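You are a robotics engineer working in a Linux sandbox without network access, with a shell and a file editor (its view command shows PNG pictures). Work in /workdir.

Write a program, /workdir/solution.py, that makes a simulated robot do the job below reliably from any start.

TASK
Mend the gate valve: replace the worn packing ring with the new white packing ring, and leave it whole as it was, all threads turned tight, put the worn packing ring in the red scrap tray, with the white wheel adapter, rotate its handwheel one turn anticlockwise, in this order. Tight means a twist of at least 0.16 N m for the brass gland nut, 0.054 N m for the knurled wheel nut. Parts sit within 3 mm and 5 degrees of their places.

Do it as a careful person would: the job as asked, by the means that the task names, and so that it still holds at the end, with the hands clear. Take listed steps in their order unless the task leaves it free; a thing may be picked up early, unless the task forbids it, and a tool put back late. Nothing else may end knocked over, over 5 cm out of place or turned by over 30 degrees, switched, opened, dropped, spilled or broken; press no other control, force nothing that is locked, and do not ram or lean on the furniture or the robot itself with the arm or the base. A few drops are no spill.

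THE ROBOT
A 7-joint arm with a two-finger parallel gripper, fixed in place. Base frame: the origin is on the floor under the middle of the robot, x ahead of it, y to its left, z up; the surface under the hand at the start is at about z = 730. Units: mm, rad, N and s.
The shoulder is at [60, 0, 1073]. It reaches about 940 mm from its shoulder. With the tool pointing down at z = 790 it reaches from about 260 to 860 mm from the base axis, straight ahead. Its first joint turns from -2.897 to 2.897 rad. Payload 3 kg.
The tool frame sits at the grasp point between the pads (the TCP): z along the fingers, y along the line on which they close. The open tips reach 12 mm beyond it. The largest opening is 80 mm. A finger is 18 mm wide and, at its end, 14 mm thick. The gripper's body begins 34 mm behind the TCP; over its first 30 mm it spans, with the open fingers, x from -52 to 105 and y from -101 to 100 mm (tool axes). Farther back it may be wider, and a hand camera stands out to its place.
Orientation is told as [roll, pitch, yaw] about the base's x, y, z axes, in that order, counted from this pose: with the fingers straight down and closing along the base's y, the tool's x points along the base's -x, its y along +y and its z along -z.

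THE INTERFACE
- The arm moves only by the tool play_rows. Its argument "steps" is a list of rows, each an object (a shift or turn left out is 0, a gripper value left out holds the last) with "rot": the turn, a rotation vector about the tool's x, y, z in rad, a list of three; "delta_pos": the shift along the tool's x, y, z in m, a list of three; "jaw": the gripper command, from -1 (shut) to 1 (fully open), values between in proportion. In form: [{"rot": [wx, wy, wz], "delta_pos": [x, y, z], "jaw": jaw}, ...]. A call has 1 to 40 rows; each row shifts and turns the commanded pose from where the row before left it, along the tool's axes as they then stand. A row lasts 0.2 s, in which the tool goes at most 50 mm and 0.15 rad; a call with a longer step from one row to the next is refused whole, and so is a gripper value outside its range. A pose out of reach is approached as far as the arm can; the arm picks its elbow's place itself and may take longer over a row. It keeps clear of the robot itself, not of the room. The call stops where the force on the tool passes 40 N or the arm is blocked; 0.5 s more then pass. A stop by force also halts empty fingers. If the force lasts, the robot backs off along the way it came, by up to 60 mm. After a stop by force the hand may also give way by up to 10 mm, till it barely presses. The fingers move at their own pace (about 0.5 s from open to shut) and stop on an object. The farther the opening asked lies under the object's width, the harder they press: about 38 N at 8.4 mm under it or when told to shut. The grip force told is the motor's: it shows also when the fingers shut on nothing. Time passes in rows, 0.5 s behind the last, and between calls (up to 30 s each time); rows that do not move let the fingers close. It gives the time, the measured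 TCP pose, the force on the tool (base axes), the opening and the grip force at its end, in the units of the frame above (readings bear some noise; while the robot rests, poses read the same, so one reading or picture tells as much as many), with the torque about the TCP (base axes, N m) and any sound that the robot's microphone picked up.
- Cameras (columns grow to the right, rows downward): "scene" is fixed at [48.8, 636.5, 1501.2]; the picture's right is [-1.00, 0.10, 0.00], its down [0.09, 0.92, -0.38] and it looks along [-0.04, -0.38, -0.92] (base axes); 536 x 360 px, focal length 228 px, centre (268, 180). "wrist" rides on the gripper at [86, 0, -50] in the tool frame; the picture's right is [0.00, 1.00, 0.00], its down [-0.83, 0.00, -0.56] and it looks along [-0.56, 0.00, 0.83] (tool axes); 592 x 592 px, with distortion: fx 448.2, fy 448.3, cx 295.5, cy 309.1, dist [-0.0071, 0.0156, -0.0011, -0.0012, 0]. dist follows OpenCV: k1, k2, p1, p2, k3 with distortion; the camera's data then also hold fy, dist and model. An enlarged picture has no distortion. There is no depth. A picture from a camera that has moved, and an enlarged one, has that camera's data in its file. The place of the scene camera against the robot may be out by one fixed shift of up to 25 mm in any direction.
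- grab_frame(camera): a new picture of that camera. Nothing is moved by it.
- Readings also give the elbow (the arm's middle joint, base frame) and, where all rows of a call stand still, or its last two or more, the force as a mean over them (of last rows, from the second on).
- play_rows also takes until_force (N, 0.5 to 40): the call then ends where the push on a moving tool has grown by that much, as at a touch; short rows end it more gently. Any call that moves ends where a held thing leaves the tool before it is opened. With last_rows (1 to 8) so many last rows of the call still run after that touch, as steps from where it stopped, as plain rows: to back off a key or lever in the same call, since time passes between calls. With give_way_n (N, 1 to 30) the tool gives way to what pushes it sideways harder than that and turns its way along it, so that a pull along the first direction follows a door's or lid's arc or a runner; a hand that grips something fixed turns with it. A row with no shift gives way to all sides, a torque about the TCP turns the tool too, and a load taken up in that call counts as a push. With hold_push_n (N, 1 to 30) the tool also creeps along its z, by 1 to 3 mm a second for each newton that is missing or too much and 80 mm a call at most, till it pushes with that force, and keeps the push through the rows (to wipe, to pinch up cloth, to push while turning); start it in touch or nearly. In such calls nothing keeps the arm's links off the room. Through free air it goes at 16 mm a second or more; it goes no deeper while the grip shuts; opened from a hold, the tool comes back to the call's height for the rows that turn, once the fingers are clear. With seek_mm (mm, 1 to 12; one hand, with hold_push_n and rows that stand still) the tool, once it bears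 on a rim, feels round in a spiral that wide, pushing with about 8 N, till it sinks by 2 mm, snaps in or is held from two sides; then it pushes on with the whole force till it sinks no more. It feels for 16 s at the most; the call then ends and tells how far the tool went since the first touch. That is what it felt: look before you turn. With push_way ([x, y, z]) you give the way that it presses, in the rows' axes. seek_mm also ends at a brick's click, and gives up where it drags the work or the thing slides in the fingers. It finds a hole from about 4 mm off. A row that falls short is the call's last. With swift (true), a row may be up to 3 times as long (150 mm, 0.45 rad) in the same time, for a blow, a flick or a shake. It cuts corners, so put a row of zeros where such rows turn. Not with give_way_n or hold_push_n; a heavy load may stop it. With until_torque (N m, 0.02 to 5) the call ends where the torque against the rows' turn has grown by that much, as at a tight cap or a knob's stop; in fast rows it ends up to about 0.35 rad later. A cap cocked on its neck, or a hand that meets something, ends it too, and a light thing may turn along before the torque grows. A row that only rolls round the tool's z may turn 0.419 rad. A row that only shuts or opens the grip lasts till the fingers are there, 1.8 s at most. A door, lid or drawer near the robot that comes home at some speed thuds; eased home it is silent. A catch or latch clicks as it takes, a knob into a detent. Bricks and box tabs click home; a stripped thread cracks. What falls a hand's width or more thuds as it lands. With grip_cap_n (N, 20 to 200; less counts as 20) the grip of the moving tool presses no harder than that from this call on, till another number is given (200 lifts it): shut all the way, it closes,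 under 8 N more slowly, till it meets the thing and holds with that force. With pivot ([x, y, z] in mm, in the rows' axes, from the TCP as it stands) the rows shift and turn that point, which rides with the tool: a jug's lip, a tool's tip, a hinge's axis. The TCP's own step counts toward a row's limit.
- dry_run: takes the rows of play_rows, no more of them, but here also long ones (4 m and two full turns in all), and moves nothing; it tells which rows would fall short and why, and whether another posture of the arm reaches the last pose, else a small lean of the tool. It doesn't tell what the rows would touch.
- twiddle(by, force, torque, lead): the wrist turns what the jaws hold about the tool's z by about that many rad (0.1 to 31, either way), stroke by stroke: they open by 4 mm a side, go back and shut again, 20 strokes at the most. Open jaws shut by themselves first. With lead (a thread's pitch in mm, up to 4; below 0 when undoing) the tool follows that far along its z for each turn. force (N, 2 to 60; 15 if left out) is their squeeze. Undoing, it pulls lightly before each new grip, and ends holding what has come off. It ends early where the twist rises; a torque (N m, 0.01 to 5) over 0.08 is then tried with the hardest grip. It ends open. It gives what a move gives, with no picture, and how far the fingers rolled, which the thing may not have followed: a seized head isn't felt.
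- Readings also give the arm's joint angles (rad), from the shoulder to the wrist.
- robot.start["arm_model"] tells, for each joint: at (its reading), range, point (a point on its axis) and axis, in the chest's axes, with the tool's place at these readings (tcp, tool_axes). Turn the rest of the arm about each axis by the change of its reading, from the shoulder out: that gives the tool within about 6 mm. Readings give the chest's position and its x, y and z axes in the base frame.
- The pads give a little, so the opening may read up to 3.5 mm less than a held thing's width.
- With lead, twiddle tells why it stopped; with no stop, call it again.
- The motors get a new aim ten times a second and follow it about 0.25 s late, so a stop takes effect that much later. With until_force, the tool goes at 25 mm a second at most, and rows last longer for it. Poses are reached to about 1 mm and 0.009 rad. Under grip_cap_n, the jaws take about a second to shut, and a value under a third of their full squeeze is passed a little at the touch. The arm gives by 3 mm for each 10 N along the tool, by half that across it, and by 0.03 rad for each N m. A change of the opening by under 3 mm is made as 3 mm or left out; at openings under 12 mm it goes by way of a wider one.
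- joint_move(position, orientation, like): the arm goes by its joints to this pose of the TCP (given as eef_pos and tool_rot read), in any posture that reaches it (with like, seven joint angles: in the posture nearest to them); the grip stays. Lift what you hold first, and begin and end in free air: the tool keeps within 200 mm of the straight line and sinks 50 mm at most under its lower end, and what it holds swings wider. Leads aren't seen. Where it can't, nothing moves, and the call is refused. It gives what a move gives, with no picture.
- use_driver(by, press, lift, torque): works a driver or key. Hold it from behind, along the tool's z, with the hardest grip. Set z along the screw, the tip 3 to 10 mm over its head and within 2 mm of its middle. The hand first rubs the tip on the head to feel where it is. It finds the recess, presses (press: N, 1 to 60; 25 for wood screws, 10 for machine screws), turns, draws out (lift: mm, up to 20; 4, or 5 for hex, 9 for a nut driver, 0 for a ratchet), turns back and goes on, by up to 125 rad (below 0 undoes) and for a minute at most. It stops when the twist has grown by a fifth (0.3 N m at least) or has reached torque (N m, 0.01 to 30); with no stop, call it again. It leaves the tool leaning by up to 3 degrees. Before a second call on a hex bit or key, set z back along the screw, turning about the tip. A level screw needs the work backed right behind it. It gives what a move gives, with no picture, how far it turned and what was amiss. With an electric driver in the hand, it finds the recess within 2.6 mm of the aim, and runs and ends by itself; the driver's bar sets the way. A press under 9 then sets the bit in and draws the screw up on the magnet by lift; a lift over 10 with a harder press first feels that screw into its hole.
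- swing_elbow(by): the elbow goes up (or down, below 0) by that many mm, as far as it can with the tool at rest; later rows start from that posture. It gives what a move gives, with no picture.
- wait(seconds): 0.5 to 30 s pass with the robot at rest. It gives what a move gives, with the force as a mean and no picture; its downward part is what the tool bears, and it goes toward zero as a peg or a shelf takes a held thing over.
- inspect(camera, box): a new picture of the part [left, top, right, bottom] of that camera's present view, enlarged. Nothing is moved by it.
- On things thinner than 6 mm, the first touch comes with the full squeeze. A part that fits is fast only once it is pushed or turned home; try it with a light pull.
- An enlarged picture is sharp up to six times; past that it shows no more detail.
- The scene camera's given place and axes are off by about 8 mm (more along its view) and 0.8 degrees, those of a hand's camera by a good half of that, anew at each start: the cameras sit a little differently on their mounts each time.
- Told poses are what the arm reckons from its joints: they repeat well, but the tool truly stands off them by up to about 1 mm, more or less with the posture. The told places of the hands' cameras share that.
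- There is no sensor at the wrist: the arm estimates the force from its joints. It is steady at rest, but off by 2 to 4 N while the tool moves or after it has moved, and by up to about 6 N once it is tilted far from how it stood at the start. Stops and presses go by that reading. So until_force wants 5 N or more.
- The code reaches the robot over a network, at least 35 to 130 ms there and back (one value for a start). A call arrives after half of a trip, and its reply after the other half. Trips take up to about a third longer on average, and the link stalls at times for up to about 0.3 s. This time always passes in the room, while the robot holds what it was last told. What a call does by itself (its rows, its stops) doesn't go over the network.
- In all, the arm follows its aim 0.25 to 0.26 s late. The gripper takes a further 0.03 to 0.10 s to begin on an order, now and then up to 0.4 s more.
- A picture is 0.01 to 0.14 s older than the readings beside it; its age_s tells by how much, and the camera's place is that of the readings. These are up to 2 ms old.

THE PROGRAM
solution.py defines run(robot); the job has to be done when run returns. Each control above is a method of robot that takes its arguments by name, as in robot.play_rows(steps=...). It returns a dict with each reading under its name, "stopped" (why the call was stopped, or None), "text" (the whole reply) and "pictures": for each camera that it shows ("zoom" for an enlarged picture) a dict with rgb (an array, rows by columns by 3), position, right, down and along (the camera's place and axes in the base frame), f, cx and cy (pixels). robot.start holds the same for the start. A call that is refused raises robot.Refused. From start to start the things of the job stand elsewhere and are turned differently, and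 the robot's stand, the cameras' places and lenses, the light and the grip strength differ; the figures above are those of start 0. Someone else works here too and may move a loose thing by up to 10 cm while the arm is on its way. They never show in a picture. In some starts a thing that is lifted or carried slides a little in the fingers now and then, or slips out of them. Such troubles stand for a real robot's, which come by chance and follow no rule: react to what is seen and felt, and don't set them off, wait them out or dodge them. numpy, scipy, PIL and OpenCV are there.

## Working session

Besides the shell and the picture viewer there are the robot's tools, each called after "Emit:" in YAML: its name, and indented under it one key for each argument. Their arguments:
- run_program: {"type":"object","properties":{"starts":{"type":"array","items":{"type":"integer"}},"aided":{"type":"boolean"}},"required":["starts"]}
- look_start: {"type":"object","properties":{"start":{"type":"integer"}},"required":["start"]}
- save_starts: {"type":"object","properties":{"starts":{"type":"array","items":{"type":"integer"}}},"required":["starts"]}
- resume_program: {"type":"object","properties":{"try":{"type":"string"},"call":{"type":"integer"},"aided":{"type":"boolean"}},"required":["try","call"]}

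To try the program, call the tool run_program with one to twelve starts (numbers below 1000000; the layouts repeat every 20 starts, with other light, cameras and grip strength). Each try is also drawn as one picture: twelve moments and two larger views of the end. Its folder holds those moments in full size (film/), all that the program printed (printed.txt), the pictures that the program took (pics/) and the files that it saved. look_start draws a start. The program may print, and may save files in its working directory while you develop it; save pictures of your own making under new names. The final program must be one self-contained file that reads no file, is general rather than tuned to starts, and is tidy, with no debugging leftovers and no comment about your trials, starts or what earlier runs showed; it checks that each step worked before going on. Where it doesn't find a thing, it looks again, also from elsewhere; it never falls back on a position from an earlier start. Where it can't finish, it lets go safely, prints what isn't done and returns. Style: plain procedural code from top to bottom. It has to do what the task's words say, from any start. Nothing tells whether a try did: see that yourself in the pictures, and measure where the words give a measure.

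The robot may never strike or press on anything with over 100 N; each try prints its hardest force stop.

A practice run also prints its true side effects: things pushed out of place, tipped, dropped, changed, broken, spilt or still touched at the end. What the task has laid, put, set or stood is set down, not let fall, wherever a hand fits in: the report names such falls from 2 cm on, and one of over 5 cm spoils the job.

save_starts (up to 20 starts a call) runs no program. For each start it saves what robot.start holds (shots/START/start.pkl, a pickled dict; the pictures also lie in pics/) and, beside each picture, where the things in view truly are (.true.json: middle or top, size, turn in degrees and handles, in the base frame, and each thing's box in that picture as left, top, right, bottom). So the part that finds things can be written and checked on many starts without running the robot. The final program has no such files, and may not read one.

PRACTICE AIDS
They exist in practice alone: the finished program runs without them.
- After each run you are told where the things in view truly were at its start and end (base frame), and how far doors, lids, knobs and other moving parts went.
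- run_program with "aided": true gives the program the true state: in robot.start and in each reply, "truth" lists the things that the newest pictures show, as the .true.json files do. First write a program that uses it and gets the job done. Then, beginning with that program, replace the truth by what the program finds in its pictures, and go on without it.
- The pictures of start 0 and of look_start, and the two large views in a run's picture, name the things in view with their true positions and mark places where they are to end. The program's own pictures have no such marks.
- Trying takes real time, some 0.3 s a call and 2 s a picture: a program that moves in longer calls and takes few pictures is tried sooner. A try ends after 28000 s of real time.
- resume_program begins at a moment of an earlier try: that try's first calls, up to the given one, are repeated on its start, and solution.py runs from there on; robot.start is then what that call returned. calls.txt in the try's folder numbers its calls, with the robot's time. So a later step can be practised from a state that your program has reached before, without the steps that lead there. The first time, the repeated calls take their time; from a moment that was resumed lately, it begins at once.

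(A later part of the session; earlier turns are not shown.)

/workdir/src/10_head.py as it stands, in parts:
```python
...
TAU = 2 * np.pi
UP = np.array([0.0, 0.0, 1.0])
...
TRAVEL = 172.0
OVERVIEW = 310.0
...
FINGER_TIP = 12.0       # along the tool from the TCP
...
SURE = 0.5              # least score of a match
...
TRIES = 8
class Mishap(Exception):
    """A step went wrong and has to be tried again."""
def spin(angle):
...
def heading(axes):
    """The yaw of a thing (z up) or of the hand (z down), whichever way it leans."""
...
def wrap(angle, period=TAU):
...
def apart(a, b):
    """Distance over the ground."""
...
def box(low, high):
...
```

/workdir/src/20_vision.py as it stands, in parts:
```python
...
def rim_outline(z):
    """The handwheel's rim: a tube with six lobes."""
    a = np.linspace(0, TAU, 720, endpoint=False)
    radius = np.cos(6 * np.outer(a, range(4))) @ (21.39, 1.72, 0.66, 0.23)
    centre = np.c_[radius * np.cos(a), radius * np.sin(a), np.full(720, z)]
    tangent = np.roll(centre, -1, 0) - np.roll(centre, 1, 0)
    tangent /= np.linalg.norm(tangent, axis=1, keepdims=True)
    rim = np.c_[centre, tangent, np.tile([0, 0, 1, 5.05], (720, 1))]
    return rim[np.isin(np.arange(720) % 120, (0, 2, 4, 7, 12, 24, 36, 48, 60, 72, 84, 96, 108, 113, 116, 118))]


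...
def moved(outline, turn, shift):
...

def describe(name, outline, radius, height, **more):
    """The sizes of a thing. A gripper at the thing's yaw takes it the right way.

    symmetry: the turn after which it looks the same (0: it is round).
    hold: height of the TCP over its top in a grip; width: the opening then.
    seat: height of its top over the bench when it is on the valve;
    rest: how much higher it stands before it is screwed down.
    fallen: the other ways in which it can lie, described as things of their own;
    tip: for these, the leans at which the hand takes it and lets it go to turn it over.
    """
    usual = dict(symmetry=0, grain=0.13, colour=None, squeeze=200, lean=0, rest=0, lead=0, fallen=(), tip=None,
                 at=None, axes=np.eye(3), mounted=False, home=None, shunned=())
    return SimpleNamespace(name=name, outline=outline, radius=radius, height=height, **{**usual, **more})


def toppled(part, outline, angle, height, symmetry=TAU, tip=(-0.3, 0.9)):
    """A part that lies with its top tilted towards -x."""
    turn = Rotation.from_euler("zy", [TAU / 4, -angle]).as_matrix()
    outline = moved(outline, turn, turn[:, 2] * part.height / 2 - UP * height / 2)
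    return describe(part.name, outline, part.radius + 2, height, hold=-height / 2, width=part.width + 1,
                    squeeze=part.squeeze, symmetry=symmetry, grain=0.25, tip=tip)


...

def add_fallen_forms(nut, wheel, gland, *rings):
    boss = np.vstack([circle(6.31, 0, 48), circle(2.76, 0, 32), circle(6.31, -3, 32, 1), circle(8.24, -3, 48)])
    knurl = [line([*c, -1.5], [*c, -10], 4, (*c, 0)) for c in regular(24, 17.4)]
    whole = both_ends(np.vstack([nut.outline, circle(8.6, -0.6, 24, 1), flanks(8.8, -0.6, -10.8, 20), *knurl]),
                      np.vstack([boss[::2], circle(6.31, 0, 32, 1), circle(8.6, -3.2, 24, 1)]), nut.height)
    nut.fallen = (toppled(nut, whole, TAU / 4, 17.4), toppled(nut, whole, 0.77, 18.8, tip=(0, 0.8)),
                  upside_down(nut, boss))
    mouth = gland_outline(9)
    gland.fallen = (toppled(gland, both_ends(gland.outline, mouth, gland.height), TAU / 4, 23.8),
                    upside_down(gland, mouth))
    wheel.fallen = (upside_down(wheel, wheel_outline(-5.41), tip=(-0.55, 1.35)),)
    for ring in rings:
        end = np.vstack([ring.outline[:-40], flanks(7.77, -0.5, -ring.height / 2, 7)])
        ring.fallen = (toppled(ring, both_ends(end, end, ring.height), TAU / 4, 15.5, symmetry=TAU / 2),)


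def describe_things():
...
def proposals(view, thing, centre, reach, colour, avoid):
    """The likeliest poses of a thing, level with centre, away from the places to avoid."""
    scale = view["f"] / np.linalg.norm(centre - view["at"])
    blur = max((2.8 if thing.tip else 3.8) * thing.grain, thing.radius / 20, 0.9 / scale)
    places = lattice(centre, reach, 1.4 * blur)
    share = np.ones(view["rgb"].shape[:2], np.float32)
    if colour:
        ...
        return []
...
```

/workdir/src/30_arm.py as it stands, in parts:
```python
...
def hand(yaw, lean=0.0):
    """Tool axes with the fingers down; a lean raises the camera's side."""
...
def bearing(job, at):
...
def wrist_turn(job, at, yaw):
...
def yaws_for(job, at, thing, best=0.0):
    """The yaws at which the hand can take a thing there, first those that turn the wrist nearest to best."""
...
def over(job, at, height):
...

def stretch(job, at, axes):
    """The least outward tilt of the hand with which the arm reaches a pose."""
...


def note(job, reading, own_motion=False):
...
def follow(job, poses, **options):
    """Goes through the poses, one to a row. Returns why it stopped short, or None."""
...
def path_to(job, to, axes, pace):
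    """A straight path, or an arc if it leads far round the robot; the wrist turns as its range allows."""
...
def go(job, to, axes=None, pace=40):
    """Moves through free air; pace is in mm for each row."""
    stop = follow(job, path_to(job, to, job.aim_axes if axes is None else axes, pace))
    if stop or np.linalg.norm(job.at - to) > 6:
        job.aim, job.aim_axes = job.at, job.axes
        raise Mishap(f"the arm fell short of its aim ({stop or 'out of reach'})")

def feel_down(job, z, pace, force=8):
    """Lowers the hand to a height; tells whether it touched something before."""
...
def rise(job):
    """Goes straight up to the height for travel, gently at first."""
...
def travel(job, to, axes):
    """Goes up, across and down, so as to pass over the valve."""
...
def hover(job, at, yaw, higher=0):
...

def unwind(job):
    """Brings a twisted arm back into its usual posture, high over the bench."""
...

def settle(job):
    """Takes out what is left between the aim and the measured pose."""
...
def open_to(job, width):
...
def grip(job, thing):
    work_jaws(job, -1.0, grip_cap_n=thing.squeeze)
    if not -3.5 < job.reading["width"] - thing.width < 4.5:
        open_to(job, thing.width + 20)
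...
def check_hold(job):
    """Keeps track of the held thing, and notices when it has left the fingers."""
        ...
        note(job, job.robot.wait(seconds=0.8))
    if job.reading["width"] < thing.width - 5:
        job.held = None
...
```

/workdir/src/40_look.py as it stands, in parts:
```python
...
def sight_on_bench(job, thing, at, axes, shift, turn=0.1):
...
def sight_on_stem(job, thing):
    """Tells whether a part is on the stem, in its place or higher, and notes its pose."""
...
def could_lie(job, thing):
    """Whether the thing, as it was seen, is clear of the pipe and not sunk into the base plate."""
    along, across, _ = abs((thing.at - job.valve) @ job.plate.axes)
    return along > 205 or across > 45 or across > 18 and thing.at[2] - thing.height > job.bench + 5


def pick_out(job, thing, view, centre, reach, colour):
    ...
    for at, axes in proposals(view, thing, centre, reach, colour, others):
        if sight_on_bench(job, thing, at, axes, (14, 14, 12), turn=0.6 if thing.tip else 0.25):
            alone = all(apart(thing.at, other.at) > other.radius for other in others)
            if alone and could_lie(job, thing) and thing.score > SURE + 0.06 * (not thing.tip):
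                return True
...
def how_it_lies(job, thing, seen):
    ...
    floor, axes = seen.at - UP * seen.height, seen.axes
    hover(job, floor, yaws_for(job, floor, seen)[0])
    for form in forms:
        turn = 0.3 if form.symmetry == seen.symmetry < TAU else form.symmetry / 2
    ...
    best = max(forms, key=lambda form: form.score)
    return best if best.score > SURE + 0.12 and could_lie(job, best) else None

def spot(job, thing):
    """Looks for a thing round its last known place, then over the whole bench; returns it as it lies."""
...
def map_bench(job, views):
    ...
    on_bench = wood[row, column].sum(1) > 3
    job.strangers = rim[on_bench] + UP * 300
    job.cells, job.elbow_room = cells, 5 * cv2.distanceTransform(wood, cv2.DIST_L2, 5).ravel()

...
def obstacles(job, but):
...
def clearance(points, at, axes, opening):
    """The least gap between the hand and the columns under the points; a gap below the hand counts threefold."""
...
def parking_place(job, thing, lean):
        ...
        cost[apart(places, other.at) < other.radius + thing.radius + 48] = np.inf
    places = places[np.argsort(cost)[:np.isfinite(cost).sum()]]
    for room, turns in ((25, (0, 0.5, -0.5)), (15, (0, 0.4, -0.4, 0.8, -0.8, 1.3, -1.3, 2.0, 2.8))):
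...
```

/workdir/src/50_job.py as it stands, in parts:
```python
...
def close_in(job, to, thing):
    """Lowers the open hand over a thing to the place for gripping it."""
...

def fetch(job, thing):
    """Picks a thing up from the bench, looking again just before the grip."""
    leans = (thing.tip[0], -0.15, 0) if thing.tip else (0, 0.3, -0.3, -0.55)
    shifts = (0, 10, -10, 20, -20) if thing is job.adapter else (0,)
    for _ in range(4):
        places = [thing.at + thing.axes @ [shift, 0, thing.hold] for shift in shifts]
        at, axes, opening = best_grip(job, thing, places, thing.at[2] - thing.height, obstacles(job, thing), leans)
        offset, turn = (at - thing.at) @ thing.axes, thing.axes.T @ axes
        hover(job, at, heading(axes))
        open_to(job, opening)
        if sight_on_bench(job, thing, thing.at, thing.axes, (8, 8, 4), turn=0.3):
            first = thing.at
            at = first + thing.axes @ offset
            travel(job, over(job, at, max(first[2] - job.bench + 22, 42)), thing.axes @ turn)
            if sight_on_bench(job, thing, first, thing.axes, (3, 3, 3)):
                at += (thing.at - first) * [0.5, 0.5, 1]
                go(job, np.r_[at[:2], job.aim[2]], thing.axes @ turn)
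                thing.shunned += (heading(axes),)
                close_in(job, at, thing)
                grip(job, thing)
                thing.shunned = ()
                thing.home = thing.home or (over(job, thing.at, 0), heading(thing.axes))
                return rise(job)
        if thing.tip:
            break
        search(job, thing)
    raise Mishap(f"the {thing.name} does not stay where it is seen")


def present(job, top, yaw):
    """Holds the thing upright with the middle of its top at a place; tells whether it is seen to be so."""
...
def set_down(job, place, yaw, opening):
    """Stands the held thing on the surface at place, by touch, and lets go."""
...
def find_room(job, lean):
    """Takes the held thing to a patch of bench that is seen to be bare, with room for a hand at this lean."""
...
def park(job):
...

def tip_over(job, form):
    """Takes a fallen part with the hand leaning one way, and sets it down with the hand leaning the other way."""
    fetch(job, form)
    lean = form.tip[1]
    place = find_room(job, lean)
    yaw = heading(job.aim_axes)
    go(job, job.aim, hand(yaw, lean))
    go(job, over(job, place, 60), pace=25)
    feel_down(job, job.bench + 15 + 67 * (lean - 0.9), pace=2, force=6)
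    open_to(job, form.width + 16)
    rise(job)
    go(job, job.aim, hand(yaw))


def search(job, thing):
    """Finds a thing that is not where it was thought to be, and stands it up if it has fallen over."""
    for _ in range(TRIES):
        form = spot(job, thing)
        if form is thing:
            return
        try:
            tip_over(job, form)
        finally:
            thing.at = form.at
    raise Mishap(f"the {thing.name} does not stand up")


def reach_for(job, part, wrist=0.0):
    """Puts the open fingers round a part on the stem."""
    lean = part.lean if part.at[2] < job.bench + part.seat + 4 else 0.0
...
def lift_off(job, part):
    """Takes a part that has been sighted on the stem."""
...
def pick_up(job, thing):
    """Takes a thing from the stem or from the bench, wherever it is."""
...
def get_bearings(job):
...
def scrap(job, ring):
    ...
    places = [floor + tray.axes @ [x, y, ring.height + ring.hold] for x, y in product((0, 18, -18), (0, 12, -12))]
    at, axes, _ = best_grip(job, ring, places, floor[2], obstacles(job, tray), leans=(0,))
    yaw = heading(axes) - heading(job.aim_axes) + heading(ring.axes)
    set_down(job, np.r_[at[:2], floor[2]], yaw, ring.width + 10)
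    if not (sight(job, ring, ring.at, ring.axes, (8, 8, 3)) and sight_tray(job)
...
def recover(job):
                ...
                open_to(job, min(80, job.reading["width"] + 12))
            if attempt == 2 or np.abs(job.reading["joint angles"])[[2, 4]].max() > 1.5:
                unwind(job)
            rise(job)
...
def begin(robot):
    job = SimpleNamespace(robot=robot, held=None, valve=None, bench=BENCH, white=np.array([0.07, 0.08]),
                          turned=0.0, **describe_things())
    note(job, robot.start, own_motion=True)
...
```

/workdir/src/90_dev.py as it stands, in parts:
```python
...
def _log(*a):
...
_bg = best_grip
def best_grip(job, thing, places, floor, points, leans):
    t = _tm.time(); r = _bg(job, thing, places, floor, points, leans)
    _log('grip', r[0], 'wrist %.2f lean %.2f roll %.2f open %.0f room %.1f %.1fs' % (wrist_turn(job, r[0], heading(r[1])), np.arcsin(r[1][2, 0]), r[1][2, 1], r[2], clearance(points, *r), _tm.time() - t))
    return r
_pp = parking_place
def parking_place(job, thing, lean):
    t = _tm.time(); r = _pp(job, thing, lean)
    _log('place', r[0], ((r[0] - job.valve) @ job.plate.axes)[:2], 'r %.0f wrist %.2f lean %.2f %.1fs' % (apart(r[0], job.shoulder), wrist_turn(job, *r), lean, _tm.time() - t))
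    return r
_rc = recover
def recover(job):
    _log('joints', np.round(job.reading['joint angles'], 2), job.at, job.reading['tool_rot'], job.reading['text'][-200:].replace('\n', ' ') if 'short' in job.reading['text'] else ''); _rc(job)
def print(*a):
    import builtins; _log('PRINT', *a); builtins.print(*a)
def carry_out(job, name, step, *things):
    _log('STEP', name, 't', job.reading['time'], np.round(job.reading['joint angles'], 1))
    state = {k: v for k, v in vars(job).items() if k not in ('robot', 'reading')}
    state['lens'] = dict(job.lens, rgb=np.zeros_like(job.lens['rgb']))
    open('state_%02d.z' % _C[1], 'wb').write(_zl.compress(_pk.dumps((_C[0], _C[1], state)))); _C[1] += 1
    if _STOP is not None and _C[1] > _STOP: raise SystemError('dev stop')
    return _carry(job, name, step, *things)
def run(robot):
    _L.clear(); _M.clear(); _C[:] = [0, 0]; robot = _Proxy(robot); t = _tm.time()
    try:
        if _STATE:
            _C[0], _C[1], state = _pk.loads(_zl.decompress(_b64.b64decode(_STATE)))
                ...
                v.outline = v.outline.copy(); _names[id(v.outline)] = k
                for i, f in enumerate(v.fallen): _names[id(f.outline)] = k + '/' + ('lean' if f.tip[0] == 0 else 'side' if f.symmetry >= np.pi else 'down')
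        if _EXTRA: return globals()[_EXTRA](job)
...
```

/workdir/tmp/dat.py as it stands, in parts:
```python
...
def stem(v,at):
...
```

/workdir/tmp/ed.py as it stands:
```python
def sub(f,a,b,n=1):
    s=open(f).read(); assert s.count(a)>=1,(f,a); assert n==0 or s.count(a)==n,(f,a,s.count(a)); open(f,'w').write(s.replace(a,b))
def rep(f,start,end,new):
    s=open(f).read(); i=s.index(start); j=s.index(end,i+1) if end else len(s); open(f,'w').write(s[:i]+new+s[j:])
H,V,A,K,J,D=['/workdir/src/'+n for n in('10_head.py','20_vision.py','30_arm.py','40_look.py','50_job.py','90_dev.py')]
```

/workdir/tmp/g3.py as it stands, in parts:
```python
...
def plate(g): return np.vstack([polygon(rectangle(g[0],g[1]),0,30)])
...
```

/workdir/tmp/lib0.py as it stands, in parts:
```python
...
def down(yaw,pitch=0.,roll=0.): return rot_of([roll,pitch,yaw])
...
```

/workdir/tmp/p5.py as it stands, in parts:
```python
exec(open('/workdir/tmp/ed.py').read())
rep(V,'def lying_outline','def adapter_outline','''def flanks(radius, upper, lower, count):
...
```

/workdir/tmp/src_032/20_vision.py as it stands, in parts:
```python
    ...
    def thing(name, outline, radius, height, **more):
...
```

View /workdir/tmp/a.png

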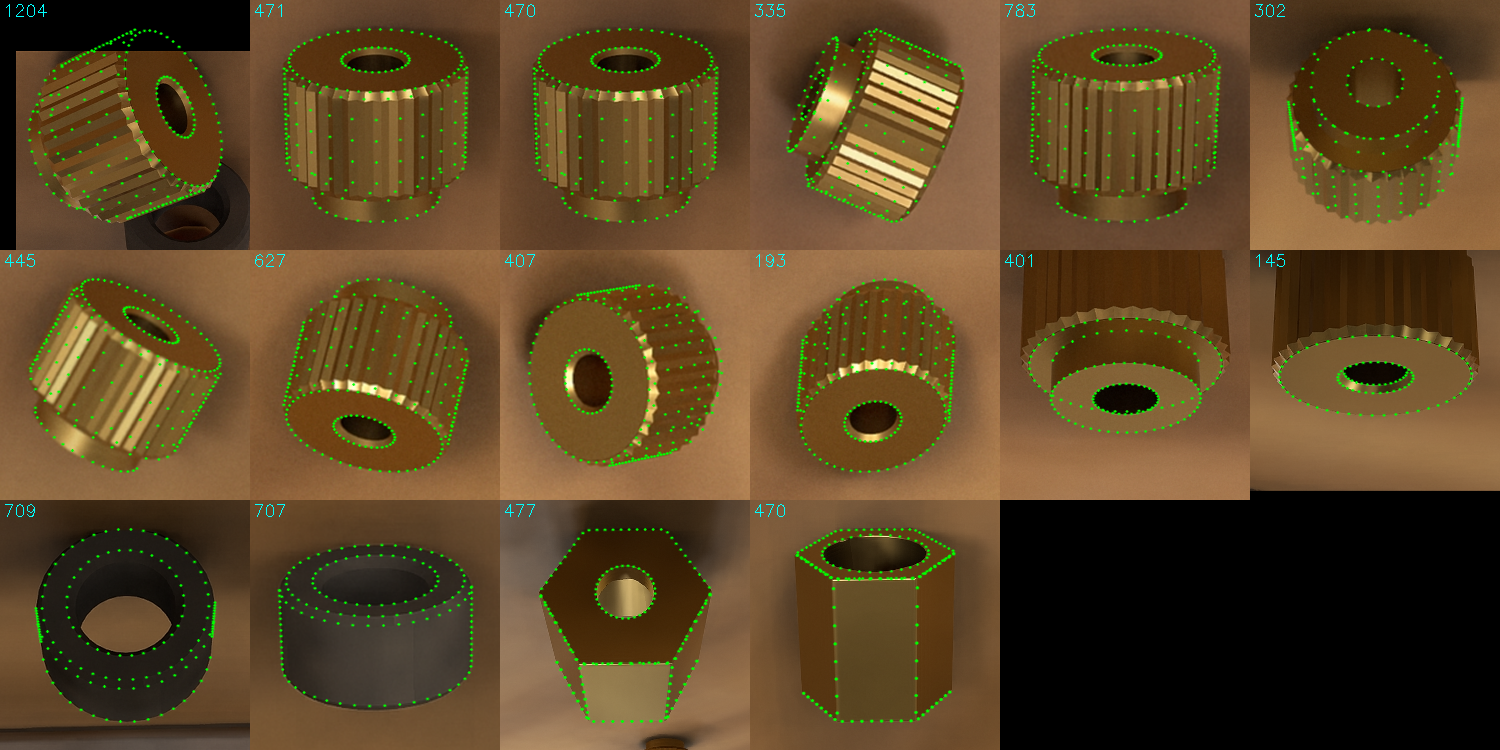

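```bash
cd /workdir && cat > tmp/p6.py <<'E'
exec(open('/workdir/tmp/ed.py').read())
rep(V,'def describe(name','def toppled','''def describe(name, outline, radius, height, **more):
    """The sizes of a thing. A gripper at the thing's yaw takes it the right way.

    symmetry: the turn after which it looks the same (0: it is round).
    hold: height of the TCP over its top in a grip; width: the opening then, or less by slack.
    leans: those of the hand that can take it from the bench; lean: the one for the stem.
    seat: height of its top over the bench when it is on the valve;
    rest: how much higher it stands before it is screwed down.
    fallen: the other ways in which it can lie, described as things of their own that are down;
    tip: for these, the hand's lean at which it is let go to turn it over.
    """
    usual = dict(symmetry=0, grain=0.13, colour=None, squeeze=200, slack=3.5, leans=(0, 0.3, -0.3, -0.55), lean=0,
                 rest=0, lead=0, fallen=(), down=False, tip=0,
                 at=None, axes=np.eye(3), mounted=False, home=None, shunned=())
    return SimpleNamespace(name=name, outline=outline, radius=radius, height=height, **{**usual, **more})


''')
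rep(V,'def toppled','def add_fallen_forms','''def toppled(part, outline, angle, height, symmetry=TAU, lean=-0.3, tip=0.9):
    """A part that lies with its top tilted towards -x."""
    turn = Rotation.from_euler("zy", [TAU / 4, -angle]).as_matrix()
    outline = moved(outline, turn, turn[:, 2] * part.height / 2 - UP * height / 2)
    return describe(part.name, outline, part.radius + 2, height, hold=-height / 2, width=part.width + 1,
                    squeeze=part.squeeze, symmetry=symmetry, grain=0.25, down=True, leans=(lean,), tip=tip)


def upside_down(part, outline, lean=-0.3, tip=0.9):
    return describe(part.name, outline, part.radius, part.height, hold=-part.height / 3, width=part.width,
                    symmetry=part.symmetry, grain=part.grain, colour=part.colour, down=True, leans=(lean,), tip=tip)


def as_lump(form):
    """A fallen part that is to be taken any way round, just to move it."""
    return describe(form.name, form.outline, form.radius, form.height, hold=form.hold, width=2 * form.radius,
                    slack=1.5 * form.radius, squeeze=form.squeeze, grain=form.grain, down=True,
                    at=form.at, axes=form.axes)


''')
sub(V,"0.77, 18.8, tip=(0, 0.8))","0.77, 18.8, lean=0, tip=0.8)")
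sub(V,"tip=(-0.55, 1.35)","lean=-0.55, tip=1.35")
sub(V,"2.8 if thing.tip else 3.8","2.8 if thing.down else 3.8")
sub(D,"f.tip[0] == 0","f.leans[0] == 0")

sub(A,"if not -3.5 < job.reading[\"width\"] - thing.width < 4.5:","if not -thing.slack < job.reading[\"width\"] - thing.width < 4.5:")
sub(A,"< thing.width - 5:","< thing.width - thing.slack - 1.5:")
sub(A,'''    stop = follow(job, path_to(job, to, job.aim_axes if axes is None else axes, pace))
    if stop or''','''    stop = follow(job, path_to(job, to, job.aim_axes if axes is None else axes, pace))
    if not stop and np.linalg.norm(job.at - to) > 6:
        note(job, job.robot.wait(seconds=1.0))
    if stop or''')
rep(A,'def unwind','def settle','''def twisted(job):
    return abs(job.reading["joint angles"][2]) > 1.6


def unwind(job):
    """Brings the arm back into its usual posture, high up where its upper arm stands upright."""
    yaw = float(bearing(job, job.at))
    at = over(job, job.shoulder + 540 * spin(yaw)[:, 0], OVERVIEW + 40)
    for to, axes in ((np.r_[job.aim[:2], at[2]], job.aim_axes), (at, hand(yaw))):
        note(job, job.robot.swing_elbow(by=300))
        follow(job, path_to(job, to, axes, 25))
    reading = job.robot.joint_move(position=at.tolist(), orientation=[0, 0, yaw], like=[yaw, 0, 0, 2.1, 0, 1.1, 0])
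    note(job, reading, own_motion=True)
    check_hold(job)


''')
sub(A,'''        rise(job)
        stops = [(to, axes)]''','''        rise(job)
        if twisted(job):
            unwind(job)
        stops = [(to, axes)]''')

sub(K,'''    along, across, _ = abs((thing.at - job.valve) @ job.plate.axes)
    return along''','''    along, across, _ = abs((thing.at - job.valve) @ job.plate.axes)
    if apart(job.clutter, thing.at).min(initial=np.inf) < 10:
        return False
    return along''')
sub(K,"is clear of the pipe and not sunk into the base plate.","is clear of the pipe and of unknown things, and not sunk into the plate.")
sub(K,'"""Whether the thing, as it was seen, is clear','"""Whether the thing as seen is clear')
sub(K,"turn=0.6 if thing.tip else 0.25","turn=0.6 if thing.down else 0.25")
sub(K,"0.06 * (not thing.tip)","0.06 * (not thing.down)")
sub(K,'''    hover(job, floor, yaws_for(job, floor, seen)[0])
''','''    pose = best_grip(job, seen, [over(job, floor, TRAVEL)], job.bench, job.strangers, (0,))
    if pose.room < 0:
        return None
    hover(job, floor, heading(pose.axes))
''')
sub(K,"best.score > SURE + 0.12","best.score > SURE + 0.1")
sub(K,"    job.strangers = rim[on_bench] + UP * 300\n","    job.clutter, job.strangers = cells[other.ravel() > 0], rim[on_bench] + UP * 300\n")
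sub(J,"turned=0.0, **describe_things())","turned=0.0, clutter=np.empty((0, 3)), **describe_things())")
rep(K,'def best_grip','def parking_place','''def best_grip(job, thing, places, floor, points, leans):
    """The place, axes and opening of the hand that leave it room, with the first of the leans if they can."""
    options = []
    for place, lean, spare in product(places, leans, (20, 10)):
        for yaw in yaws_for(job, place, thing):
            axes = stretch(job, place, hand(yaw, lean)) @ hand(yaw, lean)
            tips = box((-9, 0, FINGER_TIP), (9, 0, FINGER_TIP)) @ axes[2]
            at = np.r_[place[:2], max(place[2], floor + 1.3 - tips.min())] - 5 * bool(thing.tip) * spin(yaw)[:, 0]
            room = clearance(points, at, axes, thing.width + spare) if wrist_bends(job, at, axes) else -100
            off = np.arcsin(axes[2, 0]) - leans[0]
            awkward = 150 * abs(axes[2, 1]) + 40 * abs(off) + 260 * max(0, -off - 0.01) + (20 - spare)
            awkward += 200 * sum(abs(wrap(yaw - other)) < 0.3 for other in thing.shunned)
            awkward += 100 * (thing.symmetry == TAU and abs(wrap(yaw - heading(thing.axes))) > 1)
            merit = min(room, 18) - 100 * np.clip(3 - room, 0, 6) - 1000 * (room < -7) - awkward
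            options.append(SimpleNamespace(at=at, axes=axes, opening=thing.width + spare, room=room, merit=merit))
    return max(options, key=lambda option: round(option.merit, 1))


def bench_grip(job, thing):
    shifts = (0, 10, -10, 20, -20) if thing is job.adapter else (0,)
    places = [thing.at + thing.axes @ [shift, 0, thing.hold] for shift in shifts]
    return best_grip(job, thing, places, thing.at[2] - thing.height, obstacles(job, thing), thing.leans)


''')
sub(K,'''    places = places[np.argsort(cost)''','''    if thing.down:
        tall = points[points[:, 2] > job.bench + 35]
        cost += 5 * np.maximum(0, 135 - apart(places[:, None], tall).min(1))
        cost += 5 * np.maximum(0, 480 - apart(places, job.shoulder))
    places = places[np.argsort(cost)''')
sub(A,'''def stretch(''','''def wrist_bends(job, at, axes):
    """Near the robot, the wrist cannot bend far enough to tilt the hand outwards."""
    return axes[:, 2] @ spin(bearing(job, at))[:, 0] < max(0.01, (apart(at, job.shoulder) - 330) / 400)


def stretch(''')
rep(J,'def fetch','def present','''def fetch(job, thing):
    """Picks a thing up from the bench, looking again just before the grip."""
    for _ in range(4):
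        pose = bench_grip(job, thing)
        offset, turn = (pose.at - thing.at) @ thing.axes, thing.axes.T @ pose.axes
        hover(job, pose.at, heading(pose.axes))
        open_to(job, pose.opening)
        if sight_on_bench(job, thing, thing.at, thing.axes, (8, 8, 4), turn=0.3):
            if pose.room < -7:
                raise Mishap(f"there is no room for the hand at the {thing.name}")
            first = thing.at
            at = first + thing.axes @ offset
            travel(job, over(job, at, max(first[2] - job.bench + 22, 42)), thing.axes @ turn)
            if sight_on_bench(job, thing, first, thing.axes, (3, 3, 3)):
                at += (thing.at - first) * [0.5, 0.5, 1]
                go(job, np.r_[at[:2], job.aim[2]], thing.axes @ turn)
                thing.shunned += (heading(pose.axes),)
                close_in(job, at, thing)
                grip(job, thing)
                thing.shunned = ()
                thing.home = thing.home or (over(job, thing.at, 0), heading(thing.axes))
                return rise(job)
        if thing.down:
            break
        search(job, thing)
    raise Mishap(f"the {thing.name} does not stay where it is seen")


''')
rep(J,'def tip_over','def reach_for','''def tip_over(job, form):
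    """Takes a fallen part with the hand leaning one way, and sets it down with the hand leaning the other way."""
    fetch(job, form)
    place = find_room(job, form.tip)
    yaw = heading(job.aim_axes)
    go(job, job.aim, hand(yaw, form.tip))
    go(job, over(job, place, 60), pace=25)
    feel_down(job, job.bench + 15 + 67 * max(0, form.tip - 0.9), pace=2, force=6)
    open_to(job, form.width + 16)
    rise(job)
    go(job, job.aim, hand(yaw))


def search(job, thing):
    """Finds a thing that is not where it was thought to be, and stands it up if it has fallen over."""
    for _ in range(TRIES):
        form = spot(job, thing)
        if form is thing:
            return
        if bench_grip(job, form).room < 5:
            form = as_lump(form)
        try:
            tip_over(job, form)
        finally:
            thing.at = form.at
    raise Mishap(f"the {thing.name} does not stand up")


''')
sub(J,'''    at, axes, _ = best_grip(job, ring, places, floor[2], obstacles(job, tray), leans=(0,))
    yaw = heading(axes) - heading(job.aim_axes) + heading(ring.axes)
    set_down(job, np.r_[at[:2], floor[2]], yaw, ring.width + 10)''','''    pose = best_grip(job, ring, places, floor[2], obstacles(job, tray), leans=(0,))
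    yaw = heading(pose.axes) - heading(job.aim_axes) + heading(ring.axes)
    set_down(job, np.r_[pose.at[:2], floor[2]], yaw, ring.width + 10)''')
sub(J,'''            if attempt == 2 or np.abs(job.reading["joint angles"])[[2, 4]].max() > 1.5:
''','''            if attempt == 2:
''')
rep(D,"    _log('grip', r[0]","    return r","""    _log('grip', r.at, 'wrist %.2f lean %.2f roll %.2f open %.0f room %.1f' % (wrist_turn(job, r.at, heading(r.axes)), np.arcsin(r.axes[2, 0]), r.axes[2, 1], r.opening, r.room))
""")
E
python3 tmp/p6.py; cat > tmp/e6.py <<'E'

def begin(robot):
    job = SimpleNamespace(robot=robot, held=None, bench=730., shoulder=np.array([60., 0, 1073]))
    note(job, robot.wait(seconds=.5), own_motion=True); return job
def extra(job):
    print(np.round(job.reading['joint angles'], 1), job.at, job.reading['time'])
    try: unwind(job)
    except job.robot.Refused as e: print(e)
    print(np.round(job.reading['joint angles'], 1), job.at, job.reading['time'], job.reading['width'])
E
python3 tmp/build.py --extra tmp/e6.py
```

```text
1595 lines
```

Emit:
resume_program:
  try: "034_start18"
  call: 157
  aided: true

```text
start 18: the program ran to its end; ended at 207 s after 6 calls; force stops 0; side effects: wheel nut is still touched; picture: runs/035_start18/film.png
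truly, at the start (base frame, mm): brass gland nut middle [223.0, 477.0, 824.0], turned -45.0 degrees; red practice handwheel middle [223.0, 477.0, 855.0], turned -45.0 degrees; knurled wheel nut middle [223.0, 477.0, 866.0], turned -45.0 degrees; red scrap tray top [262.0, 613.0, 734.0], turned 19.0 degrees; white wheel adapter middle [387.0, 505.0, 760.0], turned 88.0 degrees; brass valve stem middle [223.0, 477.0, 839.0], turned to -0.0 degrees (shut 0.0, open 1440.0); red scrap tray middle [262.0, 613.0, 743.0], turned 19.0 degrees; leaflet middle [466.0, 710.0, 863.0], turned -50.0 degrees
truly, at the end (base frame, mm): red practice handwheel middle [223.0, 477.0, 855.0], turned -45.0 degrees; knurled wheel nut middle [461.0, 366.0, 1071.0], turned 2.0 degrees; red scrap tray top [262.0, 613.0, 734.0], turned 19.0 degrees; white wheel adapter middle [387.0, 505.0, 760.0], turned 88.0 degrees; leaflet middle [466.0, 710.0, 863.0], turned -50.0 degrees
truly, parts that move: brass valve stem turns from 0 (shut) to 1440 (open) degrees: -0 at the start, -0 to -0 on the way, 0 at the end
[ 2.8 -0.3 -2.1  2.2 -0.4  0.8  0.8] [457.7 363.3 941.5] 199.1
[ 0.8 -0.  -0.1  2.1 -0.   1.1  0. ] [ 458.8  364.5 1079.9] 207.1 16.6
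```

Emit:
resume_program:
  try: "034_start18"
  call: 160
  aided: true

```text
start 18: the program ran to its end; ended at 213 s after 6 calls; force stops 0; side effects: wheel nut is still touched; picture: runs/036_start18/film.png
truly, at the start (base frame, mm): brass gland nut middle [223.0, 477.0, 824.0], turned -45.0 degrees; red practice handwheel middle [223.0, 477.0, 855.0], turned -45.0 degrees; knurled wheel nut middle [223.0, 477.0, 866.0], turned -45.0 degrees; red scrap tray top [262.0, 613.0, 734.0], turned 19.0 degrees; white wheel adapter middle [387.0, 505.0, 760.0], turned 88.0 degrees; brass valve stem middle [223.0, 477.0, 839.0], turned to -0.0 degrees (shut 0.0, open 1440.0); red scrap tray middle [262.0, 613.0, 743.0], turned 19.0 degrees; leaflet middle [466.0, 710.0, 863.0], turned -50.0 degrees
truly, at the end (base frame, mm): red practice handwheel middle [223.0, 477.0, 855.0], turned -45.0 degrees; knurled wheel nut middle [462.0, 363.0, 1068.0], turned 4.0 degrees; red scrap tray top [262.0, 613.0, 734.0], turned 19.0 degrees; white wheel adapter middle [387.0, 505.0, 760.0], turned 88.0 degrees; leaflet middle [466.0, 710.0, 863.0], turned -50.0 degrees
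truly, parts that move: brass valve stem turns from 0 (shut) to 1440 (open) degrees: -0 at the start, -0 to -0 on the way, -0 at the end
[ 2.9 -1.5 -1.7  1.5 -0.8  2.   1.1] [461.1 362.5 898. ] 202.5
[ 0.8 -0.  -0.1  2.1  0.   1.1 -0. ] [ 460.3  361.7 1079.7] 212.6 16.6
```

```bash
cd /workdir && cat > tmp/e7.py <<'E'

_tip = tip_over; _N = [0]; _S = {}
def tip_over(job, form):
    _N[0] += 1; return _tip(job, form)
_look2 = look
def look(job, points=None):
    v = _look2(job, points)
    for x in _TR:
        if _S.get('key') and _S['key'] in x['name'] and 'centre' in x:
            c = ((np.array(x['centre']) - job.valve) @ job.plate.axes); s = (int(c[0]), int(c[1]), int(x['centre'][2] - 730), x.get('tilt'))
            _S.setdefault('first', s); _S['last'] = s
    return v
def regain(job, part):
    if part.mounted and sight_on_stem(job, part): lift_off(job, part)
    else:
        search(job, part); fetch(job, part)
    park(job)
def extra(job):
    get_bearings(job)
    seed = int(job.robot.start['pictures']['wrist']['rgb'].sum()); rng = np.random.default_rng(seed)
    for part in (job.nut, job.wheel, job.gland, job.collar, job.worn, job.new):
        k = [n for n, v in vars(job).items() if v is part][0]; _S.clear()
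        try:
            pick_up(job, part)
            across = rng.choice([-1, 1]) * rng.uniform(8, 50)
            hover(job, job.valve + job.plate.axes @ [0, across, 0], bearing(job, job.valve))
            open_to(job, part.width + 20); note(job, job.robot.wait(seconds=2))
            part.at, part.axes, part.mounted = over(job, part.at, part.height), spin(heading(part.axes)), False
        except (Mishap, job.robot.Refused) as e:
            print('SETUP', str(e)[:70]); recover(job); across = 0
        _N[0] = 0; t = job.reading['time']; _S['key'] = _KEY[k]
        _log('STEP right', part.name)
        ok = _carry(job, 'right', regain, part)
        print(k, int(across), _S.get('first'), '->', _S.get('last'), 'ok' if ok else 'FAILED', 'tips', _N[0], '%.0f s' % (job.reading['time'] - t))
        if not ok: part.at = over(job, job.valve + 2000, 0)
E
cat > tmp/patch_tries.py <<'E'
def _carry(job, name, step, *things):
    for _ in range(4):
        try:
            step(job, *things); return True
        except (Mishap, job.robot.Refused) as mishap:
            print(f"  {str(mishap)[:64]}."); recover(job)
            if 'nowhere' in str(mishap): break
    return False
E
python3 tmp/build.py --extra tmp/e7.py --patch tmp/patch_tries.py
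```

```text
1629 lines
```

Emit:
run_program:
  starts: [1,2,3,4,5,6]
  aided: true

```text
start 1: the program ran to its end; ended at 808 s after 622 calls; force stops 1, the hardest at 40 N; side effects: packing worn was dropped, not set down; picture: runs/037_start1/film.png
truly, at the start (base frame, mm): white packing ring middle [465.0, 350.0, 748.0], turned -90.0 degrees; brass gland nut middle [445.0, 80.0, 824.0], turned -90.0 degrees; red practice handwheel middle [445.0, 80.0, 855.0], turned -90.0 degrees; knurled wheel nut middle [445.0, 80.0, 866.0], turned -90.0 degrees; red scrap tray top [576.0, 210.0, 734.0], turned 145.0 degrees; white wheel adapter middle [545.0, 11.0, 760.0], turned 108.0 degrees; brass valve stem middle [445.0, 80.0, 839.0], turned to -0.0 degrees (shut 0.0, open 1440.0); red scrap tray middle [576.0, 210.0, 743.0], turned 145.0 degrees
truly, at the end (base frame, mm): brass gland nut middle [412.0, 80.0, 762.0], turned 161.0 degrees; red practice handwheel middle [355.0, 380.0, 735.0], turned -99.0 degrees; knurled wheel nut middle [381.0, 132.0, 739.0], turned 42.0 degrees; worn packing ring middle [519.0, 76.0, 734.0], turned 46.0 degrees; red scrap tray top [576.0, 210.0, 734.0], turned 145.0 degrees; white wheel adapter middle [545.0, 11.0, 760.0], turned 108.0 degrees; brass valve stem middle [445.0, 80.0, 839.0], turned to 0.3 degrees (shut 0.0, open 1440.0); red scrap tray middle [576.0, 210.0, 743.0], turned 145.0 degrees; leaflet middle [787.0, 172.0, 863.0], turned -98.0 degrees
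truly, parts that move: brass valve stem turns from 0 (shut) to 1440 (open) degrees: -0 at the start, -0 to 0.3 on the way, 0.3 at the end; blue kit box inner wall turns from 90 (shut) to 0 (open) degrees: 0 at the start, 0 to 0 on the way, 0 at the end; blue kit box wall top turns from 90 (shut) to 0 (open) degrees: 0 at the start, 0 to 0 on the way, 0 at the end; blue kit box right front ear turns from 90 (shut) to 0 (open) degrees: 0 at the start, 0 to 0 on the way, 0 at the end; blue kit box front wall turns from 90 (shut) to 0 (open) degrees: -0 at the start, -0 to -0 on the way, -0 at the end
  there is no room for the hand at the wheel nut.
  there is no room for the hand at the wheel nut.
  there is no room for the hand at the wheel nut.
  there is no room for the hand at the wheel nut.
nut -28 (-51, -64, 9, 90) -> (-51, -64, 9, 90) FAILED tips 4 117 s
wheel -40 (-29, -130, 5, 0) -> (-299, -93, 37, 0) ok tips 0 52 s
  there is no room for the hand at the gland nut.
  there is no room for the hand at the gland nut.
  there is no room for the hand at the gland nut.
  there is no room for the hand at the gland nut.
gland -32 (0, -32, 32, 0) -> (0, -32, 32, 0) FAILED tips 0 62 s
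collar -16 (-80, -164, 3, 180) -> (305, -27, 36, 180) ok tips 0 70 s
  there is no room for the hand at the worn packing ring.
  there is no room for the hand at the worn packing ring.
  there is no room for the hand at the worn packing ring.
  there is no room for the hand at the worn packing ring.
worn 17 (3, 74, 4, 180) -> (3, 74, 4, 180) FAILED tips 0 47 s
  there is no room for the hand at the new packing ring.
  there is no room for the hand at the new packing ring.
  there is no room for the hand at the new packing ring.
  there is no room for the hand at the new packing ring.
new -37 (0, -35, 49, 0) -> (0, -35, 49, 0) FAILED tips 0 107 s

start 2: the program ran to its end; ended at 1922 s after 925 calls; force stops 0; side effects: gland nut on the floor; picture: runs/037_start2/film.png
truly, at the start (base frame, mm): white packing ring middle [187.0, 753.0, 748.0], turned -45.0 degrees; brass gland nut middle [364.0, 548.0, 824.0], turned -45.0 degrees; red practice handwheel middle [364.0, 548.0, 855.0], turned -45.0 degrees; knurled wheel nut middle [364.0, 548.0, 866.0], turned -45.0 degrees; red scrap tray top [155.0, 586.0, 734.0], turned 147.0 degrees; white wheel adapter middle [597.0, 516.0, 760.0], turned 27.0 degrees; brass valve stem middle [364.0, 548.0, 839.0], turned to -0.0 degrees (shut 0.0, open 1440.0)
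truly, at the end (base frame, mm): white packing ring middle [385.0, 569.0, 753.0], turned -64.0 degrees; brass gland ring middle [381.0, 385.0, 733.0], turned 63.0 degrees; red practice handwheel middle [330.0, 448.0, 735.0], turned 110.0 degrees; knurled wheel nut middle [279.0, 468.0, 737.0], turned 88.0 degrees; worn packing ring middle [454.0, 324.0, 734.0], turned 83.0 degrees; red scrap tray top [155.0, 586.0, 734.0], turned 147.0 degrees; white wheel adapter middle [597.0, 516.0, 760.0], turned 27.0 degrees; brass valve stem middle [364.0, 548.0, 839.0], turned to 0.0 degrees (shut 0.0, open 1440.0); yellow ring carton middle [795.0, 145.0, 739.0], turned 35.0 degrees; red scrap tray middle [155.0, 586.0, 743.0], turned 147.0 degrees
truly, parts that move: brass valve stem turns from 0 (shut) to 1440 (open) degrees: -0 at the start, -0 to -0 on the way, 0 at the end; blue kit box inner wall turns from 90 (shut) to 0 (open) degrees: 0 at the start, 0 to 0 on the way, 0 at the end; blue kit box wall top turns from 90 (shut) to 0 (open) degrees: 0 at the start, 0 to 0 on the way, 0 at the end; blue kit box front wall turns from 90 (shut) to 0 (open) degrees: -0 at the start, -0 to -0 on the way, -0 at the end; blue kit box left front ear turns from 90 (shut) to 0 (open) degrees: 0 at the start, 0 to 0 on the way, 0 at the end
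nut -48 (2, -160, 7, 0) -> (-1, -117, 40, 0) ok tips 0 42 s
  the handwheel is nowhere to be seen.
wheel -39 (17, -97, 26, 90) -> (17, -97, 26, 90) FAILED tips 0 84 s
  the gland nut does not stay where it is seen.
  the gland nut is nowhere to be seen.
gland -30 (1405, -315, -718, 90) -> (1405, -315, -718, 90) FAILED tips 1 1234 s
  the hand met something on its way to the gland ring.
  the hand met something on its way to the gland ring.
  the hand met something on its way to the gland ring.
  the hand met something on its way to the gland ring.
collar -26 (-2, -59, 3, 180) -> (-2, -59, 3, 180) FAILED tips 0 102 s
worn 12 (-26, 123, 4, 0) -> (-26, 123, 4, 0) ok tips 0 50 s
new 29 (0, 30, 23, 0) -> (0, 30, 23, 0) ok tips 0 56 s

start 3: the program ran to its end; ended at 2094 s after 975 calls; force stops 0; side effects: packing worn was dropped, not set down; picture: runs/037_start3/film.png
truly, at the start (base frame, mm): white packing ring middle [465.0, 250.0, 748.0], turned -90.0 degrees; brass gland nut middle [445.0, -20.0, 824.0], turned -90.0 degrees; red practice handwheel middle [445.0, -20.0, 855.0], turned -90.0 degrees; knurled wheel nut middle [445.0, -20.0, 866.0], turned -90.0 degrees; red scrap tray top [617.0, 48.0, 734.0], turned 130.0 degrees; white wheel adapter middle [583.0, -197.0, 760.0], turned -97.0 degrees; brass valve stem middle [445.0, -20.0, 839.0], turned to -0.0 degrees (shut 0.0, open 1440.0); red scrap tray middle [617.0, 48.0, 743.0], turned 130.0 degrees; leaflet middle [816.0, -53.0, 863.0], turned -90.0 degrees
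truly, at the end (base frame, mm): white packing ring middle [413.0, -21.0, 768.0], turned -125.0 degrees; brass gland ring middle [415.0, -20.0, 752.0], turned -90.0 degrees; brass gland nut middle [300.0, -9.0, 742.0], turned -12.0 degrees; red practice handwheel middle [567.0, 7.0, 756.0], turned -18.0 degrees; worn packing ring middle [417.0, -18.0, 760.0], turned -33.0 degrees; red scrap tray top [618.0, 48.0, 734.0], turned 130.0 degrees; white wheel adapter middle [583.0, -197.0, 760.0], turned -97.0 degrees; brass valve stem middle [445.0, -20.0, 839.0], turned to 0.0 degrees (shut 0.0, open 1440.0); red scrap tray middle [618.0, 48.0, 743.0], turned 130.0 degrees; leaflet middle [816.0, -53.0, 863.0], turned -90.0 degrees
truly, parts that move: brass valve stem turns from 0 (shut) to 1440 (open) degrees: -0 at the start, -0 to 0.1 on the way, 0 at the end; blue kit box inner wall turns from 90 (shut) to 0 (open) degrees: 0 at the start, 0 to 0 on the way, 0 at the end; blue kit box front wall turns from 90 (shut) to 0 (open) degrees: -0 at the start, -0 to -0 on the way, -0 at the end; blue kit box right front ear turns from 90 (shut) to 0 (open) degrees: 0 at the start, 0 to 0 on the way, 0 at the end
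  the wheel nut is nowhere to be seen.
nut 15 (1, 15, 138, 0) -> (1, 15, 138, 0) FAILED tips 0 980 s
  the handwheel is nowhere to be seen.
wheel 22 (-25, 122, 26, 90) -> (-25, 122, 26, 90) FAILED tips 0 93 s
  the arm fell short of its aim (out of reach).
  the arm fell short of its aim (out of reach).
  the arm fell short of its aim (out of reach).
  the arm fell short of its aim (out of reach).
gland -47 (-11, -144, 12, 90) -> (-11, -144, 12, 90) FAILED tips 0 264 s
  there is no room for the hand at the gland ring.
  there is no room for the hand at the gland ring.
  there is no room for the hand at the gland ring.
  there is no room for the hand at the gland ring.
collar -29 (0, -29, 22, 0) -> (0, -29, 22, 0) FAILED tips 0 44 s
  there is no room for the hand at the worn packing ring.
  there is no room for the hand at the worn packing ring.
  there is no room for the hand at the worn packing ring.
  there is no room for the hand at the worn packing ring.
worn -37 (-1, -27, 30, 0) -> (-1, -27, 30, 0) FAILED tips 0 46 s
  there is no room for the hand at the new packing ring.
  there is no room for the hand at the new packing ring.
  there is no room for the hand at the new packing ring.
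  there is no room for the hand at the new packing ring.
new -32 (1, -31, 38, 0) -> (1, -31, 38, 0) FAILED tips 0 285 s

start 4: the program ran to its end; ended at 1527 s after 1004 calls; force stops 0; side effects: none; picture: runs/037_start4/film.png
truly, at the start (base frame, mm): white packing ring middle [222.0, 718.0, 748.0], turned -45.0 degrees; brass gland nut middle [399.0, 513.0, 824.0], turned -45.0 degrees; red practice handwheel middle [399.0, 513.0, 855.0], turned -45.0 degrees; knurled wheel nut middle [399.0, 513.0, 866.0], turned -45.0 degrees; red scrap tray top [262.0, 830.0, 734.0], turned 122.0 degrees; white wheel adapter middle [599.0, 523.0, 760.0], turned 27.0 degrees
truly, at the end (base frame, mm): 
truly, parts that move: brass valve stem turns from 0 (shut) to 1440 (open) degrees: -0 at the start, -0 to -0 on the way, 0 at the end; blue kit box inner wall turns from 90 (shut) to 0 (open) degrees: 0 at the start, 0 to 0 on the way, 0 at the end; blue kit box right front ear turns from 90 (shut) to 0 (open) degrees: 0 at the start, 0 to 0 on the way, 0 at the end
nut -29 (-2, -80, 7, 0) -> (0, -100, 40, 0) ok tips 0 46 s
  the hand met something on its way to the handwheel.
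  the arm fell short of its aim (out of reach).
wheel 36 (47, 169, 5, 0) -> (311, 62, 38, 0) ok tips 0 120 s
  there is no room for the hand at the gland nut.
  there is no room for the hand at the gland nut.
  there is no room for the hand at the gland nut.
  there is no room for the hand at the gland nut.
gland -34 (0, -33, 32, 0) -> (0, -33, 32, 0) FAILED tips 0 57 s
  there is no room for the hand at the gland ring.
  the gland ring is nowhere to be seen.
collar 33 (0, 32, 22, 0) -> (0, 32, 22, 0) FAILED tips 1 558 s
worn 16 (-17, 151, 4, 180) -> (-72, -113, 36, 180) ok tips 0 47 s
  the new packing ring is nowhere to be seen.
new -34 None -> None FAILED tips 0 371 s

start 5: the program ran to its end; ended at 2307 s after 1181 calls; force stops 1, the hardest at 40 N; side effects: packing worn was dropped, not set down; picture: runs/037_start5/film.png
truly, at the start (base frame, mm): brass gland nut middle [329.0, 442.0, 824.0], turned -45.0 degrees; red practice handwheel middle [329.0, 442.0, 855.0], turned -45.0 degrees; knurled wheel nut middle [329.0, 442.0, 866.0], turned -45.0 degrees; red scrap tray top [347.0, 653.0, 734.0], turned 100.0 degrees; white wheel adapter middle [584.0, 386.0, 760.0], turned -98.0 degrees; brass valve stem middle [329.0, 442.0, 839.0], turned to -0.0 degrees (shut 0.0, open 1440.0); red scrap tray middle [347.0, 653.0, 743.0], turned 100.0 degrees
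truly, at the end (base frame, mm): white packing ring middle [355.0, 468.0, 753.0], turned -67.0 degrees; brass gland nut middle [280.0, 338.0, 743.0], turned -93.0 degrees; red practice handwheel middle [444.0, 533.0, 735.0], turned 22.0 degrees; knurled wheel nut middle [413.0, 582.0, 739.0], turned -133.0 degrees; worn packing ring middle [396.0, 738.0, 737.0], turned 107.0 degrees; red scrap tray top [347.0, 653.0, 734.0], turned 100.0 degrees; white wheel adapter middle [584.0, 386.0, 760.0], turned -98.0 degrees; brass valve stem middle [329.0, 442.0, 839.0], turned to 0.0 degrees (shut 0.0, open 1440.0); red scrap tray middle [347.0, 653.0, 743.0], turned 100.0 degrees; leaflet middle [574.0, 723.0, 863.0], turned -48.0 degrees
truly, parts that move: brass valve stem turns from 0 (shut) to 1440 (open) degrees: -0 at the start, -0 to -0 on the way, 0 at the end; blue kit box left front ear turns from 90 (shut) to 0 (open) degrees: 0 at the start, 0 to 0 on the way, 0 at the end; blue kit box inner wall turns from 90 (shut) to 0 (open) degrees: 0 at the start, 0 to 0 on the way, 0 at the end; blue kit box wall top turns from 90 (shut) to 0 (open) degrees: 0 at the start, 0 to 0 on the way, 0 at the end; blue kit box front wall turns from 90 (shut) to 0 (open) degrees: -0 at the start, -0 to -0 on the way, -0 at the end
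  the wheel nut is nowhere to be seen.
nut -21 (0, -20, 138, 0) -> (0, -20, 138, 0) FAILED tips 0 1000 s
wheel 19 (44, 147, 5, 180) -> (18, 145, 37, 0) ok tips 1 97 s
gland -47 (-42, -103, 12, 90) -> (37, -108, 45, 0) ok tips 2 193 s
collar -44 (1, -62, 7, 90) -> (-43, -112, 35, 0) ok tips 2 161 s
  the worn packing ring does not stay where it is seen.
  the worn packing ring is nowhere to be seen.
worn 34 (-159, 258, 7, 90) -> (-159, 258, 7, 90) FAILED tips 1 355 s
  the new packing ring does not stay where it is seen.
  the new packing ring does not stay where it is seen.
  the new packing ring does not stay where it is seen.
  the new packing ring does not stay where it is seen.
new 38 (0, 37, 23, 0) -> (0, 37, 23, 0) FAILED tips 4 92 s

start 6: the program ran to its end; ended at 3074 s after 1452 calls; force stops 2, the hardest at 40 N; side effects: none; picture: runs/037_start6/film.png
truly, at the start (base frame, mm): brass gland nut middle [293.0, 548.0, 824.0], turned -45.0 degrees; red practice handwheel middle [293.0, 548.0, 855.0], turned -45.0 degrees; knurled wheel nut middle [293.0, 548.0, 866.0], turned -45.0 degrees; red scrap tray top [359.0, 687.0, 734.0], turned -78.0 degrees; white wheel adapter middle [456.0, 588.0, 760.0], turned 121.0 degrees; red scrap tray middle [359.0, 687.0, 743.0], turned -78.0 degrees
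truly, at the end (base frame, mm): white packing ring middle [397.0, 656.0, 738.0], turned 63.0 degrees; brass gland nut middle [381.0, 618.0, 742.0], turned 175.0 degrees; red scrap tray top [359.0, 687.0, 734.0], turned -78.0 degrees; white wheel adapter middle [456.0, 588.0, 760.0], turned 121.0 degrees; red scrap tray middle [359.0, 687.0, 743.0], turned -78.0 degrees; leaflet middle [596.0, 777.0, 863.0], turned -46.0 degrees
truly, parts that move: brass valve stem turns from 0 (shut) to 1440 (open) degrees: -0 at the start, -0 to -0 on the way, 0 at the end
  there is no room for the hand at the wheel nut.
  the wheel nut is nowhere to be seen.
nut -14 (0, -12, 137, 21) -> (0, -12, 137, 21) FAILED tips 0 1982 s
  the hand met something on its way to the handwheel.
  the hand met something on its way to the handwheel.
  the hand met something on its way to the handwheel.
  the hand met something on its way to the handwheel.
wheel -30 (-37, -120, 5, 180) -> (-37, -120, 5, 180) FAILED tips 4 90 s
  there is no room for the hand at the gland nut.
  there is no room for the hand at the gland nut.
  there is no room for the hand at the gland nut.
  there is no room for the hand at the gland nut.
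gland 33 (11, 111, 12, 90) -> (11, 111, 12, 90) FAILED tips 4 156 s
collar -19 (-8, -160, 3, 180) -> (-98, -120, 36, 180) ok tips 0 48 s
  the hand met something on its way to the worn packing ring.
  the hand met something on its way to the worn packing ring.
worn -23 (-36, -84, 4, 0) -> (41, -99, 36, 0) ok tips 0 89 s
  the new packing ring does not stay where it is seen.
  the new packing ring does not stay where it is seen.
  the new packing ring does not stay where it is seen.
  the new packing ring does not stay where it is seen.
new 49 (-4, 149, 8, 0) -> (-4, 149, 8, 0) FAILED tips 0 341 s
```

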